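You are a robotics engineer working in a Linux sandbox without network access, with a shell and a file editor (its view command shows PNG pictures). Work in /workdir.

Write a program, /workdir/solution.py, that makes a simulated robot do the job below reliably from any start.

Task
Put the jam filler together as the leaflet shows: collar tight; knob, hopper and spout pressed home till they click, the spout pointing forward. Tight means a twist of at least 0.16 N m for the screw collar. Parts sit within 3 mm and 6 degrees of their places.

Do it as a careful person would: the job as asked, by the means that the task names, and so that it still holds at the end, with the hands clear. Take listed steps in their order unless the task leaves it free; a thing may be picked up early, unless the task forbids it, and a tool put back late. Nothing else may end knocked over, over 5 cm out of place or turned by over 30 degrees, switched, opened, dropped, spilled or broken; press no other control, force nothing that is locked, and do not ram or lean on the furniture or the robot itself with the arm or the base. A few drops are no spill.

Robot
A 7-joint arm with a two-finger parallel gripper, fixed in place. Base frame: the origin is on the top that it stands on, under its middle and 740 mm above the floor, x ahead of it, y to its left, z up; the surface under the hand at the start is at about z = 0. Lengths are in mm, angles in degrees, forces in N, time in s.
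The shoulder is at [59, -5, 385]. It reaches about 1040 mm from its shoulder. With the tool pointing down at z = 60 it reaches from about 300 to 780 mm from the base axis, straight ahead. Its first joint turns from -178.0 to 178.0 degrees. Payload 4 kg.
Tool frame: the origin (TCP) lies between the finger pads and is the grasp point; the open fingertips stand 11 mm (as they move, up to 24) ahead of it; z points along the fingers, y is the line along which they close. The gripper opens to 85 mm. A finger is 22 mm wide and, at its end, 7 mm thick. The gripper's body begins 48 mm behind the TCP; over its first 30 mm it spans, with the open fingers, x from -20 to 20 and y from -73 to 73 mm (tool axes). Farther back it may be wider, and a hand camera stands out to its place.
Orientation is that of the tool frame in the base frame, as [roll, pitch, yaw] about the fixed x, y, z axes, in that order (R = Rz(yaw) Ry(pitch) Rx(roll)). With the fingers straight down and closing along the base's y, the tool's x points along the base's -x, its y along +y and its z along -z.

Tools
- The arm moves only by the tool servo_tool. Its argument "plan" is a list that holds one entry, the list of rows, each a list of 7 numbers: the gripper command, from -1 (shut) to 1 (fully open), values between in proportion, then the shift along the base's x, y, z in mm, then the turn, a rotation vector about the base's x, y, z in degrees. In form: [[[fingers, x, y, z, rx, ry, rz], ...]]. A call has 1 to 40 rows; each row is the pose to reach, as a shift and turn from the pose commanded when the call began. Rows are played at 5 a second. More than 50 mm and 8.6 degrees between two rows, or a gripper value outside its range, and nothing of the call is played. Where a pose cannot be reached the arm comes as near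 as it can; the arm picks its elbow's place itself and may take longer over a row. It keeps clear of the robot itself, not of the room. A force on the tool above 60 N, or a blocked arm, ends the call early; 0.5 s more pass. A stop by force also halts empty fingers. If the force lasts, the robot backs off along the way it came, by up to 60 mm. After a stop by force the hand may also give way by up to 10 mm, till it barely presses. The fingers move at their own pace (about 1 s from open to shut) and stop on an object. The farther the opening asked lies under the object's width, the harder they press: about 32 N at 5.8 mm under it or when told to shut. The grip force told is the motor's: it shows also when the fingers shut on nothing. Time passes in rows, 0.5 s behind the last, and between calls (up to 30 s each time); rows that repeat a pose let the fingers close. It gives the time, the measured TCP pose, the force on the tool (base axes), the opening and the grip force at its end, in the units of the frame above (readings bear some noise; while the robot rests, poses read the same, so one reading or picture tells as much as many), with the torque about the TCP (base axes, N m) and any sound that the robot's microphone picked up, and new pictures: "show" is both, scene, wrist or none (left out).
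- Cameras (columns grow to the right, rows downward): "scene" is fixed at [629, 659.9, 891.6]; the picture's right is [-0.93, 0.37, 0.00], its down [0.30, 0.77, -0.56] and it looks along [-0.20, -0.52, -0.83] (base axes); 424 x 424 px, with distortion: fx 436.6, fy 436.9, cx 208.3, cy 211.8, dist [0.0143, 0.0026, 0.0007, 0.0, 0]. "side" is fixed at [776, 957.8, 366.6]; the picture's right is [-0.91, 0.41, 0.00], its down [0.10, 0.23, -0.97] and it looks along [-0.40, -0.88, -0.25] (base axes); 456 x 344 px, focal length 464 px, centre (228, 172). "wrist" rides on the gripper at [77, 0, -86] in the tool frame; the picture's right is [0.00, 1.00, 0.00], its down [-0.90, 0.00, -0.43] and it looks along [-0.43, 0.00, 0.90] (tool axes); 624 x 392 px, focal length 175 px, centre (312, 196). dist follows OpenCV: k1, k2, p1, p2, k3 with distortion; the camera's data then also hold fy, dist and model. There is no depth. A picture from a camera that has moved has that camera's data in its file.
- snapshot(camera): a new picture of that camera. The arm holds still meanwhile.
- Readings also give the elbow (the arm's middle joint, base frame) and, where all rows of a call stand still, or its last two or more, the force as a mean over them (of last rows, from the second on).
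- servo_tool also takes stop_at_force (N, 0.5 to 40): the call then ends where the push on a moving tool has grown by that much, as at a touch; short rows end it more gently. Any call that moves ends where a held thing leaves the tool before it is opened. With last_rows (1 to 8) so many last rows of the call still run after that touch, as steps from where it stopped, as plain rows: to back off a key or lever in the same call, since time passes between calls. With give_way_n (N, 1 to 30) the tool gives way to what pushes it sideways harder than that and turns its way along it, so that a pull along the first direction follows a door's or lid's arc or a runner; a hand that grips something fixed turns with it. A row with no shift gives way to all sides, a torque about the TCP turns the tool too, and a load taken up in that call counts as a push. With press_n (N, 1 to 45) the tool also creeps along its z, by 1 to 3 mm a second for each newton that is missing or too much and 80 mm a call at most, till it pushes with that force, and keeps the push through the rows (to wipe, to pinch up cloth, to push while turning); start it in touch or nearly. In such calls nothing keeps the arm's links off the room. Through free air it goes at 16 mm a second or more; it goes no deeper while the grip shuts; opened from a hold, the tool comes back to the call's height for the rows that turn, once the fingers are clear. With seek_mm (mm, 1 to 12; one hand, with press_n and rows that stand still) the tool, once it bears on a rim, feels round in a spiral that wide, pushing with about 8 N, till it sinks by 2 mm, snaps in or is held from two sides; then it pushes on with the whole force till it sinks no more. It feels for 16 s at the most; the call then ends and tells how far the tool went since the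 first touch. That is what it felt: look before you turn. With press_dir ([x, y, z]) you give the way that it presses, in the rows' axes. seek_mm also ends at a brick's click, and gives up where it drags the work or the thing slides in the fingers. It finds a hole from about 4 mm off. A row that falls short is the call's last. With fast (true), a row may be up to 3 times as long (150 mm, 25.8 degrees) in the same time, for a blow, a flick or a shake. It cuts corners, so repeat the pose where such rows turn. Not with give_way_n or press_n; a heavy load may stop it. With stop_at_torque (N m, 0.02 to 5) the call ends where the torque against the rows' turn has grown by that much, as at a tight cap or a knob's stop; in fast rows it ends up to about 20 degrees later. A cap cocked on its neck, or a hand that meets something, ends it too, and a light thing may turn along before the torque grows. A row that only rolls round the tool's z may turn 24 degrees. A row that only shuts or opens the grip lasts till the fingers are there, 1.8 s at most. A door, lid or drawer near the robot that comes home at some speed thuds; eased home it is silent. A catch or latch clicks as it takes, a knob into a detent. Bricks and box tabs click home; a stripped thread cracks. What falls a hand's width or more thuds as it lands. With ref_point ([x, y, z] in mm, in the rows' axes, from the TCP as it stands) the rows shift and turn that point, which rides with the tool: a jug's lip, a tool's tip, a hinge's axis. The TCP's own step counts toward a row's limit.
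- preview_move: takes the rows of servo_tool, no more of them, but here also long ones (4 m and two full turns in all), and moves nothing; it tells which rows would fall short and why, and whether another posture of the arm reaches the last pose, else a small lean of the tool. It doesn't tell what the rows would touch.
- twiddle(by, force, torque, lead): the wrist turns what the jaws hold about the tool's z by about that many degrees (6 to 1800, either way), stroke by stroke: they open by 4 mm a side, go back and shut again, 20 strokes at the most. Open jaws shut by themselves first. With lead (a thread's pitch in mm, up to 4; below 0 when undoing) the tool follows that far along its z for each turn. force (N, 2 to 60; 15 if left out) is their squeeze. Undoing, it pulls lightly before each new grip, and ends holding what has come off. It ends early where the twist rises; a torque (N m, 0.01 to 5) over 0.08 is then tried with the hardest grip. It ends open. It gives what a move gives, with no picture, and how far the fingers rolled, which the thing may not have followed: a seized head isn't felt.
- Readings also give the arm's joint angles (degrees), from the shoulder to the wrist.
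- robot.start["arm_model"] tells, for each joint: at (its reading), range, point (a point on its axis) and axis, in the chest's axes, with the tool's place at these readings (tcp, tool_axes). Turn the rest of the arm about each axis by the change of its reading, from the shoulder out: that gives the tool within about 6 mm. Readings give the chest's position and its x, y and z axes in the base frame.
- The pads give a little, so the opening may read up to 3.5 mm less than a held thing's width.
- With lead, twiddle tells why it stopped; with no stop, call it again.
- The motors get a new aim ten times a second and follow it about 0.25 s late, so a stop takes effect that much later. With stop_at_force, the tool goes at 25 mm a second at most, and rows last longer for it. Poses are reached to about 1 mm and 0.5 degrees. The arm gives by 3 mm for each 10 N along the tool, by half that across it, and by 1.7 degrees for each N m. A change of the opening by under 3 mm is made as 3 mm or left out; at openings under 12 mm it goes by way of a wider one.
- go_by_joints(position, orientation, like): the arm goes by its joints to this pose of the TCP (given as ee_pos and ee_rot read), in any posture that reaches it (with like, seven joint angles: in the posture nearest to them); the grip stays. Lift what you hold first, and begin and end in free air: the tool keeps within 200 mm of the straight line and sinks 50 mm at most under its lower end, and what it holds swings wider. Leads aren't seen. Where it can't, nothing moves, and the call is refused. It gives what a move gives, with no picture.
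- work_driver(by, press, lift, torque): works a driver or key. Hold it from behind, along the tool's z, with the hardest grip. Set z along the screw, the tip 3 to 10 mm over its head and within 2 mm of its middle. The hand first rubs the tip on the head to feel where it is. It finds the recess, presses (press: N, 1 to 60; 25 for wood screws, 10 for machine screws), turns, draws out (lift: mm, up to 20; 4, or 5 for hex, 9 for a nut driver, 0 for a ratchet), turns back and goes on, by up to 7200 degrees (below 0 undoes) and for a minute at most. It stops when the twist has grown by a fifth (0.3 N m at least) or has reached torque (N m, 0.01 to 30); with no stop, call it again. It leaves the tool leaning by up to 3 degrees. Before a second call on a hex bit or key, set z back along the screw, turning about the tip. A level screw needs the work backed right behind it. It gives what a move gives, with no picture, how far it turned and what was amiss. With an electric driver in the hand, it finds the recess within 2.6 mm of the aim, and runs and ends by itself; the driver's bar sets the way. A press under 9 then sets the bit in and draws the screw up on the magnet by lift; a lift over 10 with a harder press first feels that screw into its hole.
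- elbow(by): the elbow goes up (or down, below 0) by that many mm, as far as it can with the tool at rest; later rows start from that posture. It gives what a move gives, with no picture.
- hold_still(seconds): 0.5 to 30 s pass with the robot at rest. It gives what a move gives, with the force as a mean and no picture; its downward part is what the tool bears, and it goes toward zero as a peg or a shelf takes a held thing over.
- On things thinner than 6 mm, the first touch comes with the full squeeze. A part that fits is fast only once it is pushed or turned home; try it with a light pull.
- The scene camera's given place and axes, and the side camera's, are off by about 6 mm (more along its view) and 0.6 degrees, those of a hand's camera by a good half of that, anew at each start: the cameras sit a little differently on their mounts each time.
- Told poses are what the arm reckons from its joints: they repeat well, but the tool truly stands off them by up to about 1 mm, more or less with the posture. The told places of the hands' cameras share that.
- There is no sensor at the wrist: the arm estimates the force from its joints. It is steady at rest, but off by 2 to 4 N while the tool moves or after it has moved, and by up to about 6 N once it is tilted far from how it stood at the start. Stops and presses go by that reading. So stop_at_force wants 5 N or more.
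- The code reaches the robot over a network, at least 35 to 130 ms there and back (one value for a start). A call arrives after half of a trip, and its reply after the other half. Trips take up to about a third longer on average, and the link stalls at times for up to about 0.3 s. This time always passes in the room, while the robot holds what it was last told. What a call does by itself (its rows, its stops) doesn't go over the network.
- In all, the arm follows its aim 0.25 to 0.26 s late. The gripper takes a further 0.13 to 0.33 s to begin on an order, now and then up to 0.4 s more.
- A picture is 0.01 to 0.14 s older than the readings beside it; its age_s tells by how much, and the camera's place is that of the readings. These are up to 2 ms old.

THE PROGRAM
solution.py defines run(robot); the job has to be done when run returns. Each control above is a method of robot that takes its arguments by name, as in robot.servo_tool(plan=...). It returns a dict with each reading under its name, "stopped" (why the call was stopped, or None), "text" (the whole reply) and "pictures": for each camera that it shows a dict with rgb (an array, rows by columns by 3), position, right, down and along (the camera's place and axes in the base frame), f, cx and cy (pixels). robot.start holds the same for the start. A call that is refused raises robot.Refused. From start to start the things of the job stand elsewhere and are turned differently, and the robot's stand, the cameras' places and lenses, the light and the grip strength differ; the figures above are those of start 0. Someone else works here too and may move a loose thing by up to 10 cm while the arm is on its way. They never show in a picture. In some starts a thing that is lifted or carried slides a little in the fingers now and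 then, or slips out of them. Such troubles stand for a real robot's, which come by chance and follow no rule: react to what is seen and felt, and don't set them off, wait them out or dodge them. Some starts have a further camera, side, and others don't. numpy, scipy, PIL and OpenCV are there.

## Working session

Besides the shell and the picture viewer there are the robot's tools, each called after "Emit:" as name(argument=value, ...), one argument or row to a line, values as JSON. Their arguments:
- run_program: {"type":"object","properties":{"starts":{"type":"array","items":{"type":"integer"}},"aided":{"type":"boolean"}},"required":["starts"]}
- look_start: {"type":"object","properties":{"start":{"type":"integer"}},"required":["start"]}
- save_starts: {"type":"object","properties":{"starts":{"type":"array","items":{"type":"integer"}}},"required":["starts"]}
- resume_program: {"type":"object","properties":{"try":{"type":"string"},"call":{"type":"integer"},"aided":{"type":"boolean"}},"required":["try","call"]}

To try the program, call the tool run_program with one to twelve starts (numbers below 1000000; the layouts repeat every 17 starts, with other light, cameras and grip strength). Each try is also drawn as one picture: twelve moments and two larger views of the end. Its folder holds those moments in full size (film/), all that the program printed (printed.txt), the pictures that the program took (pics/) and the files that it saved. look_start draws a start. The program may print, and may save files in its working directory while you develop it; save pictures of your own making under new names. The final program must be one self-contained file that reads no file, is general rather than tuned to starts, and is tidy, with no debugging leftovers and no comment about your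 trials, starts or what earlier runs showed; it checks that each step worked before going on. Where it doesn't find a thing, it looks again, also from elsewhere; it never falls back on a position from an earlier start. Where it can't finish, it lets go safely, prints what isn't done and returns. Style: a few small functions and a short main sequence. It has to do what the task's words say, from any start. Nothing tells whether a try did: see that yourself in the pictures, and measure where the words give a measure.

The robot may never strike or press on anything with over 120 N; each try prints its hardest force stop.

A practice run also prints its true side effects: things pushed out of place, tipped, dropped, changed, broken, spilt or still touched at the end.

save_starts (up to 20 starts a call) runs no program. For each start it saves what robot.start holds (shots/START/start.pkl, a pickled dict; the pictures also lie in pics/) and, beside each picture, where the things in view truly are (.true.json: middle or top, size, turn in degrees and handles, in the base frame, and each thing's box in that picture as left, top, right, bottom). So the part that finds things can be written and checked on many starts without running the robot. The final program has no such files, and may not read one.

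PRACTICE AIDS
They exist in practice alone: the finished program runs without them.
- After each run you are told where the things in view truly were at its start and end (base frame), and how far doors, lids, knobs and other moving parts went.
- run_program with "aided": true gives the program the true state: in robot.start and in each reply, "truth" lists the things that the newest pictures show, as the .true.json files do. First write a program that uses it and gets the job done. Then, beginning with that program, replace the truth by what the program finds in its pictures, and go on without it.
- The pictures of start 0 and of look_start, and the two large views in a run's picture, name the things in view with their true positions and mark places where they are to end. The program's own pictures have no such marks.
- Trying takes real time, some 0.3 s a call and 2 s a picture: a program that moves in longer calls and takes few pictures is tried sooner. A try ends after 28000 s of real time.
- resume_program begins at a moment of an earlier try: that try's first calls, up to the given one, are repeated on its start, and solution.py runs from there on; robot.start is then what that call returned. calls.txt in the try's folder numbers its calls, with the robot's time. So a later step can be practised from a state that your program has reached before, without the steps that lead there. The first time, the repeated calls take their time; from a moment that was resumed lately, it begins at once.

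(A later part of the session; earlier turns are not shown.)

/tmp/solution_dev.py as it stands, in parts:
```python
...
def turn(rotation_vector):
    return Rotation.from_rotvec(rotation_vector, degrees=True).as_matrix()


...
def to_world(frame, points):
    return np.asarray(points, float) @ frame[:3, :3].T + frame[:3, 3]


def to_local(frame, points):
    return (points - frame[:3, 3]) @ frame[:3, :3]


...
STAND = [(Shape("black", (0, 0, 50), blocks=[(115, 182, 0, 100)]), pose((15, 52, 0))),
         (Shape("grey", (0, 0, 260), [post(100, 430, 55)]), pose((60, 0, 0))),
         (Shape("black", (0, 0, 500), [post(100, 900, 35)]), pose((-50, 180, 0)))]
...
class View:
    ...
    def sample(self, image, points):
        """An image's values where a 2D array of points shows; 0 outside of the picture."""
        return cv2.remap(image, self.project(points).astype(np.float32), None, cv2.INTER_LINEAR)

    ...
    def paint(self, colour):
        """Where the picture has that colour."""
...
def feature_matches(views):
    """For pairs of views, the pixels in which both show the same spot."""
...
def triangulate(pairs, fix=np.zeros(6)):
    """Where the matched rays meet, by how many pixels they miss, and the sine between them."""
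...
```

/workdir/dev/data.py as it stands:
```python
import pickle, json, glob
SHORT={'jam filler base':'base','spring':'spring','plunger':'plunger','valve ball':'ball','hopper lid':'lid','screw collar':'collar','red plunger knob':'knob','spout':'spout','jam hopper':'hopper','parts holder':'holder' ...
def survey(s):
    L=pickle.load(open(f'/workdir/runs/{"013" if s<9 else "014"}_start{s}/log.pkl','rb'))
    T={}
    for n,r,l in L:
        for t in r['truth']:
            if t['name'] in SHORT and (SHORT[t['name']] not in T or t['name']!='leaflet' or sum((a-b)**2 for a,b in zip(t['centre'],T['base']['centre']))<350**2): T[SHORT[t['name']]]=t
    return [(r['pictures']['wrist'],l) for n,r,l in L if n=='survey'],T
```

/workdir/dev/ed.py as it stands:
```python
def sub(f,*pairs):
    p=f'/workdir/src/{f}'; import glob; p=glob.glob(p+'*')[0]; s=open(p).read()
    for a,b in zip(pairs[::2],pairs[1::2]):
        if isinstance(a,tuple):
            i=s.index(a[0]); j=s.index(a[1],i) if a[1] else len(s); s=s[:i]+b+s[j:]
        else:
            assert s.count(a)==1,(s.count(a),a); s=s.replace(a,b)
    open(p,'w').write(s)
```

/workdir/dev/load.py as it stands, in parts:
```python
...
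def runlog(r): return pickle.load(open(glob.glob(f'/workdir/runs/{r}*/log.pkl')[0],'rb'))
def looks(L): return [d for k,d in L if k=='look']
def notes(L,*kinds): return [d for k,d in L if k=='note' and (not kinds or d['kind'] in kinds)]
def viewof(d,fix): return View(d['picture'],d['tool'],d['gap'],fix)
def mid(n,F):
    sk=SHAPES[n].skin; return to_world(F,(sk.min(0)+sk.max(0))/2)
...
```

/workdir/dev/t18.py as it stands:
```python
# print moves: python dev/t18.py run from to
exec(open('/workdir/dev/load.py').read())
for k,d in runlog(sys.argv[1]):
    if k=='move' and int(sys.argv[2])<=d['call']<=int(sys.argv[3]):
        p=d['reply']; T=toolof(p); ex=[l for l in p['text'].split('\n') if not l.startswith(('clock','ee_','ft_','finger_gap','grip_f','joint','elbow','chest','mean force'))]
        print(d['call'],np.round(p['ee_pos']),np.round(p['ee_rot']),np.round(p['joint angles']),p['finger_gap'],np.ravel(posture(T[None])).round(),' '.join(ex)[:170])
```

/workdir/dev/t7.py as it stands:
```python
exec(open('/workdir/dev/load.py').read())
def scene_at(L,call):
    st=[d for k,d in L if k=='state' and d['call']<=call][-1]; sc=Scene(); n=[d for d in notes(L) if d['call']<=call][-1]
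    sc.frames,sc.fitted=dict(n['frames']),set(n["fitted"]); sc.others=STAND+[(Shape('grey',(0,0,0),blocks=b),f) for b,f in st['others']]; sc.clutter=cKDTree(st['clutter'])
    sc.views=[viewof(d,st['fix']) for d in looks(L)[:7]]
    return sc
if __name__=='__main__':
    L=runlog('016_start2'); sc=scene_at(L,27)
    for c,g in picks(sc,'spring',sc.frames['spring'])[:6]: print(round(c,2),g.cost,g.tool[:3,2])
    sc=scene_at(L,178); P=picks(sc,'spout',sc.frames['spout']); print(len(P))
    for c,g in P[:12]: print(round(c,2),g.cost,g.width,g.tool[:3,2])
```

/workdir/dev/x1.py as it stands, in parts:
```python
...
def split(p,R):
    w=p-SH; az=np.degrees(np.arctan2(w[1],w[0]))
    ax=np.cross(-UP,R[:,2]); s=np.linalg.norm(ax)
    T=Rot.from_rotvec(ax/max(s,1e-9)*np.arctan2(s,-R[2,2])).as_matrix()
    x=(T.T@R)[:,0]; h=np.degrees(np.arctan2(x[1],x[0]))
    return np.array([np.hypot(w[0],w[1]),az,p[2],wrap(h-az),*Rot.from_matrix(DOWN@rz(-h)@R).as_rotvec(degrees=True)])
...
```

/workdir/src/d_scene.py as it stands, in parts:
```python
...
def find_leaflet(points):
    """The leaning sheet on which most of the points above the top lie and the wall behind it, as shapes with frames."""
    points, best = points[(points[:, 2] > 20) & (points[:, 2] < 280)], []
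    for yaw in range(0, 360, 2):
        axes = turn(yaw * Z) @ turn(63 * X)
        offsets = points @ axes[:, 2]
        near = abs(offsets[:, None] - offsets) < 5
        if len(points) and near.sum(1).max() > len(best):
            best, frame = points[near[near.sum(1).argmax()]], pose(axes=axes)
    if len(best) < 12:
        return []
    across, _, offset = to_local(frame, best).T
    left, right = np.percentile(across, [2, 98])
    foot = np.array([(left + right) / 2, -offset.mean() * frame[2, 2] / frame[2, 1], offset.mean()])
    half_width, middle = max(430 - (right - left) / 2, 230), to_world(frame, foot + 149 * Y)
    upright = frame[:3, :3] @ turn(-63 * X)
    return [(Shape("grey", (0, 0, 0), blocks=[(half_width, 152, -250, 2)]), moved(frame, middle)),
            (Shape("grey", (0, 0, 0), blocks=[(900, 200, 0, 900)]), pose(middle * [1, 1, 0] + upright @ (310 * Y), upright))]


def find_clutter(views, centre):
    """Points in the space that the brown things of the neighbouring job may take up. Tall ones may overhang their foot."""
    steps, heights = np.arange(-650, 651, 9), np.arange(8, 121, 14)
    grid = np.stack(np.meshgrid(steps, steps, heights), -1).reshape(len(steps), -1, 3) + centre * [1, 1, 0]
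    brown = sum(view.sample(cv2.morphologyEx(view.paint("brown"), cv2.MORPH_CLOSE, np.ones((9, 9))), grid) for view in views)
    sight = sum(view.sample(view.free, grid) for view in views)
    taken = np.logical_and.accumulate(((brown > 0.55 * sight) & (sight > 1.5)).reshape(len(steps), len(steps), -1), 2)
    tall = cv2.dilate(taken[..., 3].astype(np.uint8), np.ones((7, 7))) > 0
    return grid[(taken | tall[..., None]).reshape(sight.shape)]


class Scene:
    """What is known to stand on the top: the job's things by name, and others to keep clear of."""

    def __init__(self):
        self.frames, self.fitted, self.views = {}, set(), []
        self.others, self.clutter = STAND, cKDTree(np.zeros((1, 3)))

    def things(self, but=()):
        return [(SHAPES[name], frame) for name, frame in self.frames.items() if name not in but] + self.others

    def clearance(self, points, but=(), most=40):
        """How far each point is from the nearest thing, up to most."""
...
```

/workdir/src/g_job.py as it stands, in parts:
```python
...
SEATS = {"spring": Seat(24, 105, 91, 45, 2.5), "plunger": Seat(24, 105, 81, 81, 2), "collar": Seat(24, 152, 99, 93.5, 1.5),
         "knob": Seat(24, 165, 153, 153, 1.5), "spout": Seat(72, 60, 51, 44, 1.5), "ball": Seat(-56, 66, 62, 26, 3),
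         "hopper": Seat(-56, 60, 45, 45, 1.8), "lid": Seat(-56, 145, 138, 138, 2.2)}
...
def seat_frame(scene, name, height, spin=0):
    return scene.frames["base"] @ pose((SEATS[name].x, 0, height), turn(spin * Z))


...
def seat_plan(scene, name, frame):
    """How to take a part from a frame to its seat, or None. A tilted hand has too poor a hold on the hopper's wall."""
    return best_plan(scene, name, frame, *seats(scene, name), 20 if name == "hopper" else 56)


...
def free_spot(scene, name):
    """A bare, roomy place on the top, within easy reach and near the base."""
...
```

View /tmp/m.png

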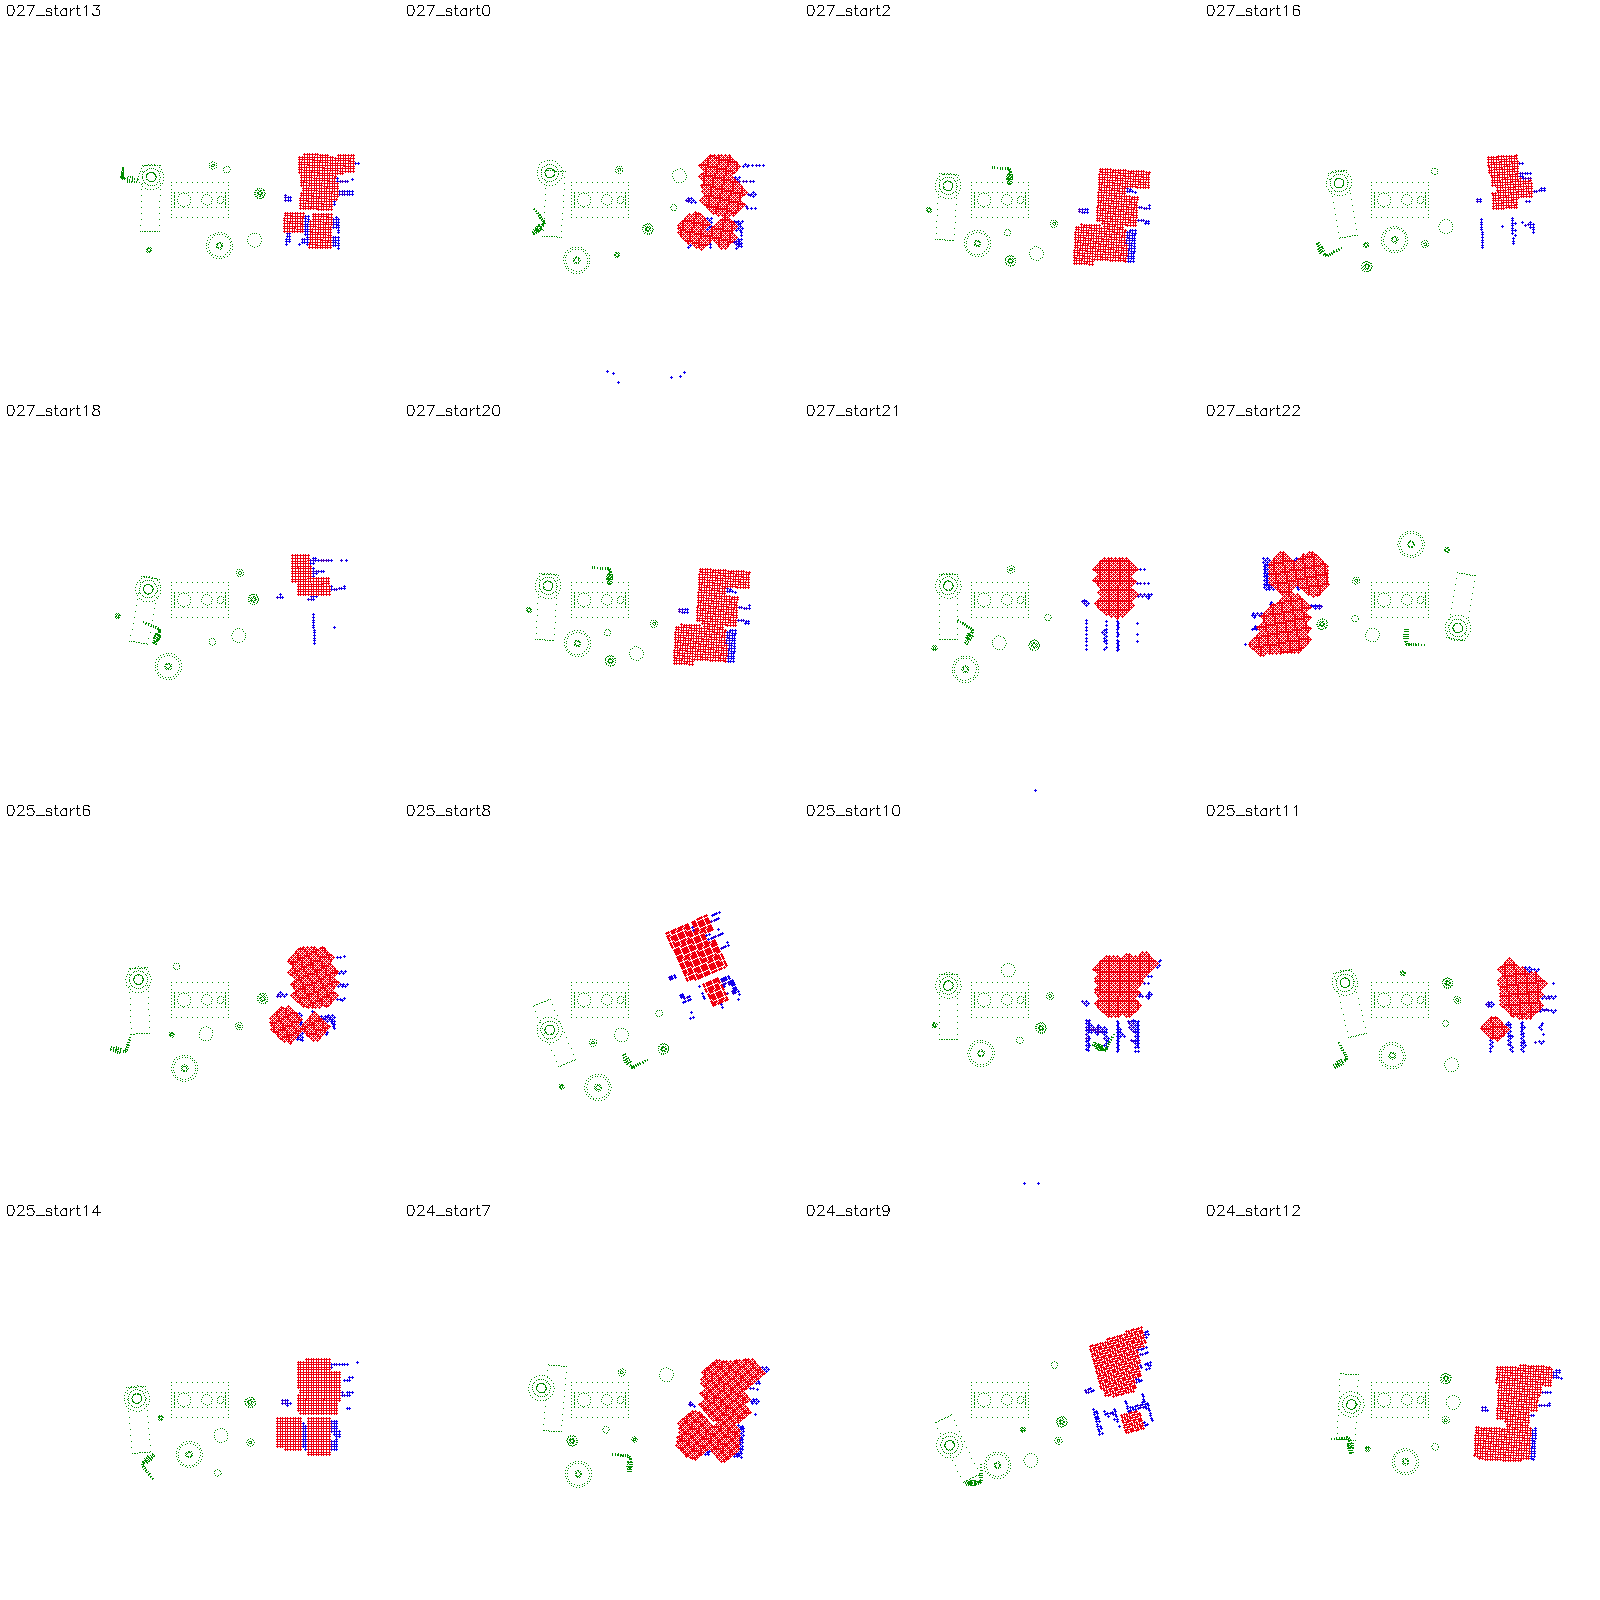

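```bash
cd /workdir && cat > /tmp/e4.py <<'EOF'
exec(open('/workdir/dev/ed.py').read())
sub('d_',('    brown = sum(view.sample(cv2.morph','\n\n\nclass Scene'),
'''    brown = sum(view.sample(cv2.morphologyEx(view.paint("brown"), cv2.MORPH_CLOSE, np.ones((9, 9))), grid) for view in views)
    sight = sum(view.sample(view.free, grid) for view in views)
    through = sum(view.sample(cv2.erode(view.paint("pale"), np.ones((7, 7))), grid) for view in views)
    taken = np.logical_and.accumulate(((brown > 0.55 * sight) & (sight > 1.5) & (through < 0.5)).reshape(len(steps), len(steps), -1), 2)
    tall = cv2.dilate(taken[..., 4].astype(np.uint8), np.ones((7, 7))) > 0
    return grid[(taken | tall[..., None]).reshape(sight.shape)]''')
EOF
python /tmp/e4.py; python dev/t24.py 027_start13 027_start0 027_start2_ 027_start16 027_start18 027_start20 027_start21 027_start22 025_start6 025_start8 025_start10 025_start11 025_start14 024_start7 024_start9 024_start12 2>&1 | tail -3; sed -i 's#glob.glob(f.\/workdir\/runs\/{r}\*\/log.pkl.)\[0\]#sorted(glob.glob(f"/workdir/runs/{r}*/log.pkl"),key=len)[0]#' dev/load.py; grep -n "def runlog" dev/load.py;  python dev/t24.py 027_start13 027_start0 027_start2 027_start16 027_start18 027_start20 027_start21 027_start22 025_start6 025_start8 025_start10 025_start11 025_start14 024_start7 024_start9 024_start12
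```

```text
    L=runlog(r); s=int(r.split('start')[1]); st=[d for k,d in L if k=='state'][0]; V=[viewof(d,st['fix']) for d in looks(L)[:7]]
  File "<string>", line 17, in runlog
IndexError: list index out of range
17:def runlog(r): return pickle.load(open(sorted(glob.glob(f"/workdir/runs/{r}*/log.pkl"),key=len)[0],'rb'))
027_start13 n3531 0.6s rack -4 door 1 window 0 apex 0 apex2 1 wall 0 chim 13 roof -5 | parts 66
027_start0 n4118 0.6s | parts 35
027_start2 n3787 0.6s | parts 45
027_start16 n1971 0.6s | parts 95
027_start18 n1272 0.5s rack 0 door 1 window 8 apex 20 apex2 11 wall 10 chim 12 roof 98 | parts 61
027_start20 n4945 0.5s | parts 60
027_start21 n2837 0.5s | parts 117
027_start22 n5849 0.5s | parts 19
025_start6 n4403 0.5s rack -1 door 1 window 1 apex 0 apex2 0 wall 1 chim 13 roof -2 | parts 27
025_start8 n3330 0.6s rack -0 door 2 window 2 apex 3 apex2 1 wall 2 chim 12 roof 16 | parts 77
025_start10 n3722 0.5s rack -3 door 1 window 2 apex 1 apex2 1 wall 1 chim 12 roof -1 | parts -4
025_start11 n2860 0.6s | parts 84
025_start14 n3989 0.5s | parts 77
024_start7 n6249 0.5s rack -3 door 1 window 2 apex 0 apex2 1 wall 1 chim 12 roof -2 | parts 95
024_start9 n3459 0.5s rack -2 door 1 window 2 apex 1 apex2 1 wall 2 chim 12 roof 0 | parts 93
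024_start12 n5240 0.5s rack -1 door 1 window 1 apex 2 apex2 1 wall 1 chim 12 roof -1 | parts 74
```

View /tmp/m.png

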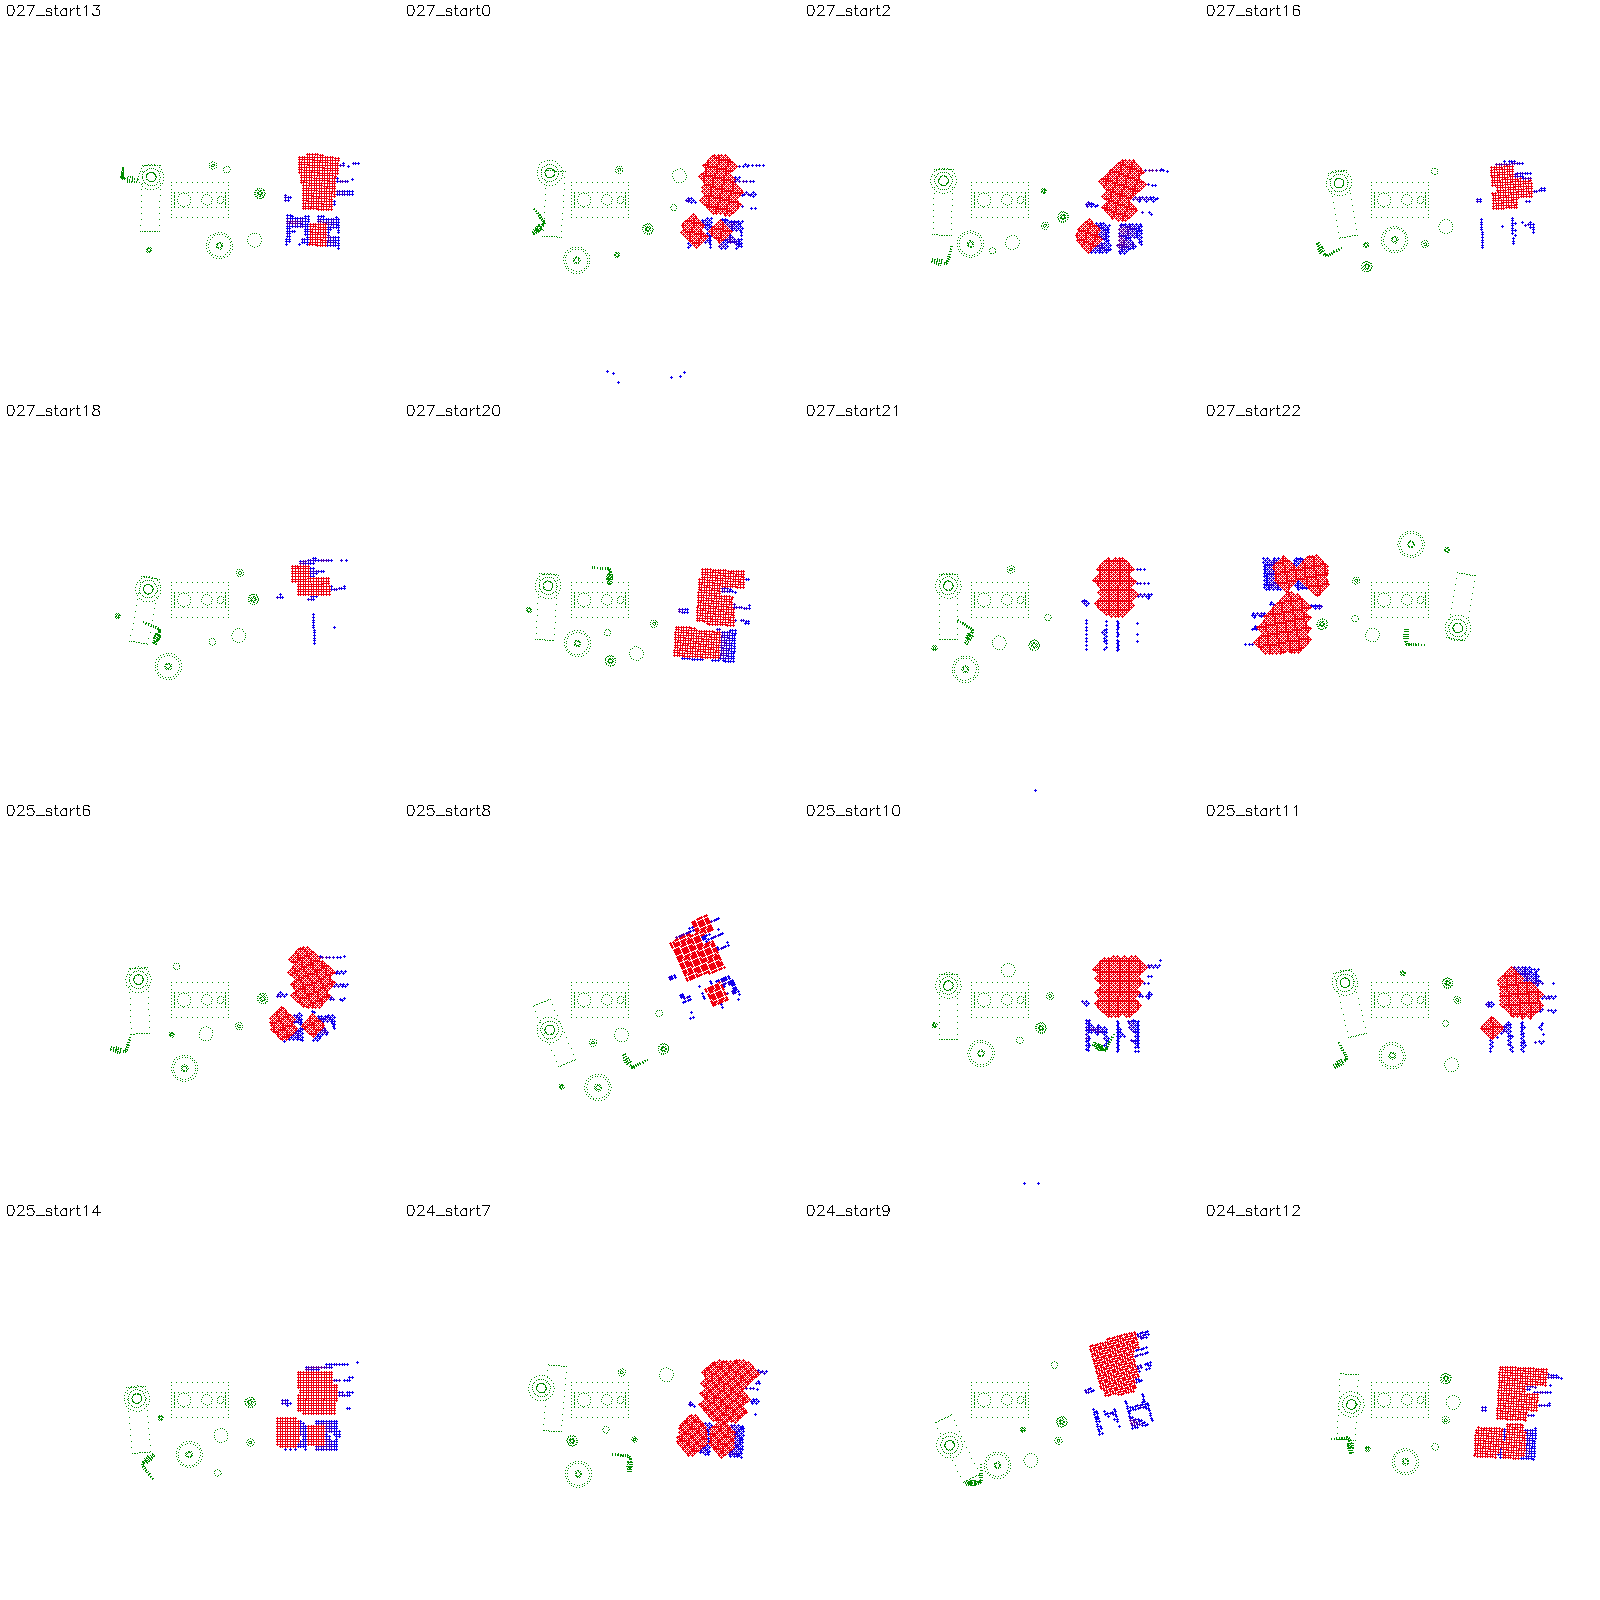

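```bash
cd /workdir && cat > /tmp/e4.py <<'EOF'
exec(open('/workdir/dev/ed.py').read())
sub('d_','np.ones((7, 7))) > 0','cv2.getStructuringElement(cv2.MORPH_ELLIPSE, (5, 5))) > 0',
'''    half_width, middle = max(430 - (right - left) / 2, 230), to_world(frame, foot + 149 * Y)
    upright = frame[:3, :3] @ turn(-63 * X)
''','''    middle, upright = to_world(frame, foot + 149 * Y), frame[:3, :3] @ turn(-63 * X)
''','blocks=[(half_width, 152, -250, 2)]','blocks=[(500, 152, -250, 2)]',
'''    across, _, offset = to_local(frame, best).T
    left, right = np.percentile(across, [2, 98])
    foot = np.array([(left + right) / 2, -offset''','''    across, _, offset = to_local(frame, best).T
    foot = np.array([across.mean(), -offset''')
EOF
python /tmp/e4.py; cat > dev/t25.py <<'EOF'
# plans for all parts with the present obstacle models, from logged surveys
exec(open('/workdir/dev/t7.py').read().split("if __name__")[0])
for r in sys.argv[1:]:
    L=runlog(r); st=[d for k,d in L if k=='state'][0]; V=[viewof(d,st['fix']) for d in looks(L)[:11]]
    sc=Scene(); sc.views=V[:7]; sc.frames=dict(st['frames']); P,miss,sine=triangulate(feature_matches(V)); sc.others=STAND+find_leaflet(P[(abs(miss)<1)&(sine>.12)])
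    sc.clutter=cKDTree(np.r_[find_clutter(V,st['frames']['base'][:3,3]),np.zeros((1,3))])
    for d in notes(L,'close')[::-1]: 
        if d['value']>.09 and np.linalg.norm(mid(d['name'],d['frame'])-st['truth'].get(d['name'],dict(centre=0))['centre'])<10: sc.frames[d['name']]=d['frame']
    out=r
    for n in SEATS:
        if n in sc.frames:
            p=seat_plan(sc,n,sc.frames[n]); out+=f" {n[:3]} {p and round(p.cost)}"
            if n=='spout': out+=f" spot {to_local(sc.frames['base'],free_spot(sc,n))[:2].round()}"
        sc.frames[n]=seat_frame(sc,n,SEATS[n].end); sc.fitted.add(n)
    print(out,flush=True)
EOF
(python dev/t25.py 027_start13 027_start0 027_start2 027_start16 027_start18 027_start20 027_start21 027_start22 & python dev/t25.py 025_start6 025_start8 025_start10 025_start11 025_start14 024_start7 024_start9 024_start12 024_start15; wait) | sort; python dev/t18.py 027_start20 176 181; python dev/t18.py 027_start20 272 280
```

```text
024_start12 spr 3 plu 3 col 7 kno 3 spo None spot [ 188. -240.] bal 9 hop None lid 5
024_start15 spr 3 plu 3 col 7 kno 4 spo None spot [ 181. -201.] bal 9 hop None lid 4
024_start7 spr 3 plu 3 col 7 kno 5 spo 16 spot [  81. -247.] bal 9 hop None lid 5
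024_start9 spr 3 plu 3 col 7 kno 3 spo None spot [191.  60.] bal 8 hop None lid 4
025_start10 spr 3 plu 3 col 8 kno 3 spo 21 spot [ 106. -219.] bal 10 hop None lid 4
025_start11 spr 5 plu 4 col 10 kno 3 spo 16 spot [ -24. -340.] bal 6 hop 3 lid 3
025_start14 spr 4 plu 6 col 8 kno 4 spo None spot [260.  90.] bal 6 hop 3 lid 3
025_start6 spr 4 plu 6 col 8 kno 4 spo 17 spot [172. 100.] bal 5 hop 3 lid 3
025_start8 spr 3 plu 3 col 7 kno 3 spo 13 spot [199. -52.] bal 9 hop None lid 4
027_start0 spr 6 plu 3 col 7 kno 4 spo None spot [  14. -333.] bal 5 hop 3 lid 3
027_start13 spr 4 plu 3 col 8 kno 3 spo None spot [ -66. -228.] bal 5 hop 3 lid 3
027_start16 spr 3 plu 3 col 7 kno 3 spo 20 spot [ 122. -224.] bal 6 hop None lid 3
027_start18 spr 3 plu 3 col 7 kno 3 spo 23 spot [  72. -239.] bal 12 hop None lid 3
027_start2 spr 4 plu 5 col 8 kno 5 spo 18 spot [ -17. -304.] bal 5 hop 3 lid 3
027_start20 spr 4 plu 5 col 9 kno 6 spo None spot [192.  29.] bal 6 hop 3 lid 3
027_start21 spr 4 plu 3 col 7 kno 4 spo 26 spot [  42. -283.] bal 5 hop 3 lid 3
027_start22 spr 4 plu 3 col 7 kno 5 spo None spot [-13. 332.] bal 5 hop 3 lid 3
177 [ 432. -326.   99.] [180.   0. -62.] [-42.  48.  -2.  96.   3.  35. -23.] 28.1 [-21.  45.] 
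178 [ 294. -419.   90.] [-180.    5.  -91.] [-62.  50.   1.  95.  -6.  39. -24.] 28.1 [-29.  47.] 
179 [ 294. -419.   90.] [-180.    5.  -91.] [-62.  50.   1.  95.  -6.  39. -24.] 36.0 [-29.  47.] 
180 [ 291. -420.  140.] [180.   3. -91.] [-60.  44.   3.  96.  -5.  44. -25.] 36.0 [-29.  46.] 
181 [ 214. -432.  127.] [-180.    0.   -2.] [-81.  44. -16. 103.  20.  36.  51.] 36.0 [68. 38.] 
273 [ 378. -303.  133.] [-170.   17.  -30.] [-43.  50.   8.  86. -11.  64.  23.] 35.5 [13. 49.] 
275 [ 378. -303.  133.] [-170.   17.  -30.] [-43.  50.   8.  86. -11.  64.  23.] 27.6 [13. 49.] 
276 [ 300. -417.   74.] [164.   3. -87.] [-38.  58.  26.  87. -13.  50. -22.] 27.6 [-30.  56.] 
278 [ 301. -416.   49.] [164.   3. -87.] [-38.  61.  26.  87. -14.  48. -22.] 27.6 [-30.  56.] 
279 [ 301. -416.   42.] [164.   3. -87.] [-38.  62.  25.  87. -14.  48. -22.] 27.6 [-30.  56.] 
280 [ 301. -417.   42.] [163.   4. -86.] [-38.  62.  25.  86. -14.  48. -22.] 27.6 [-29.  57.] 
```

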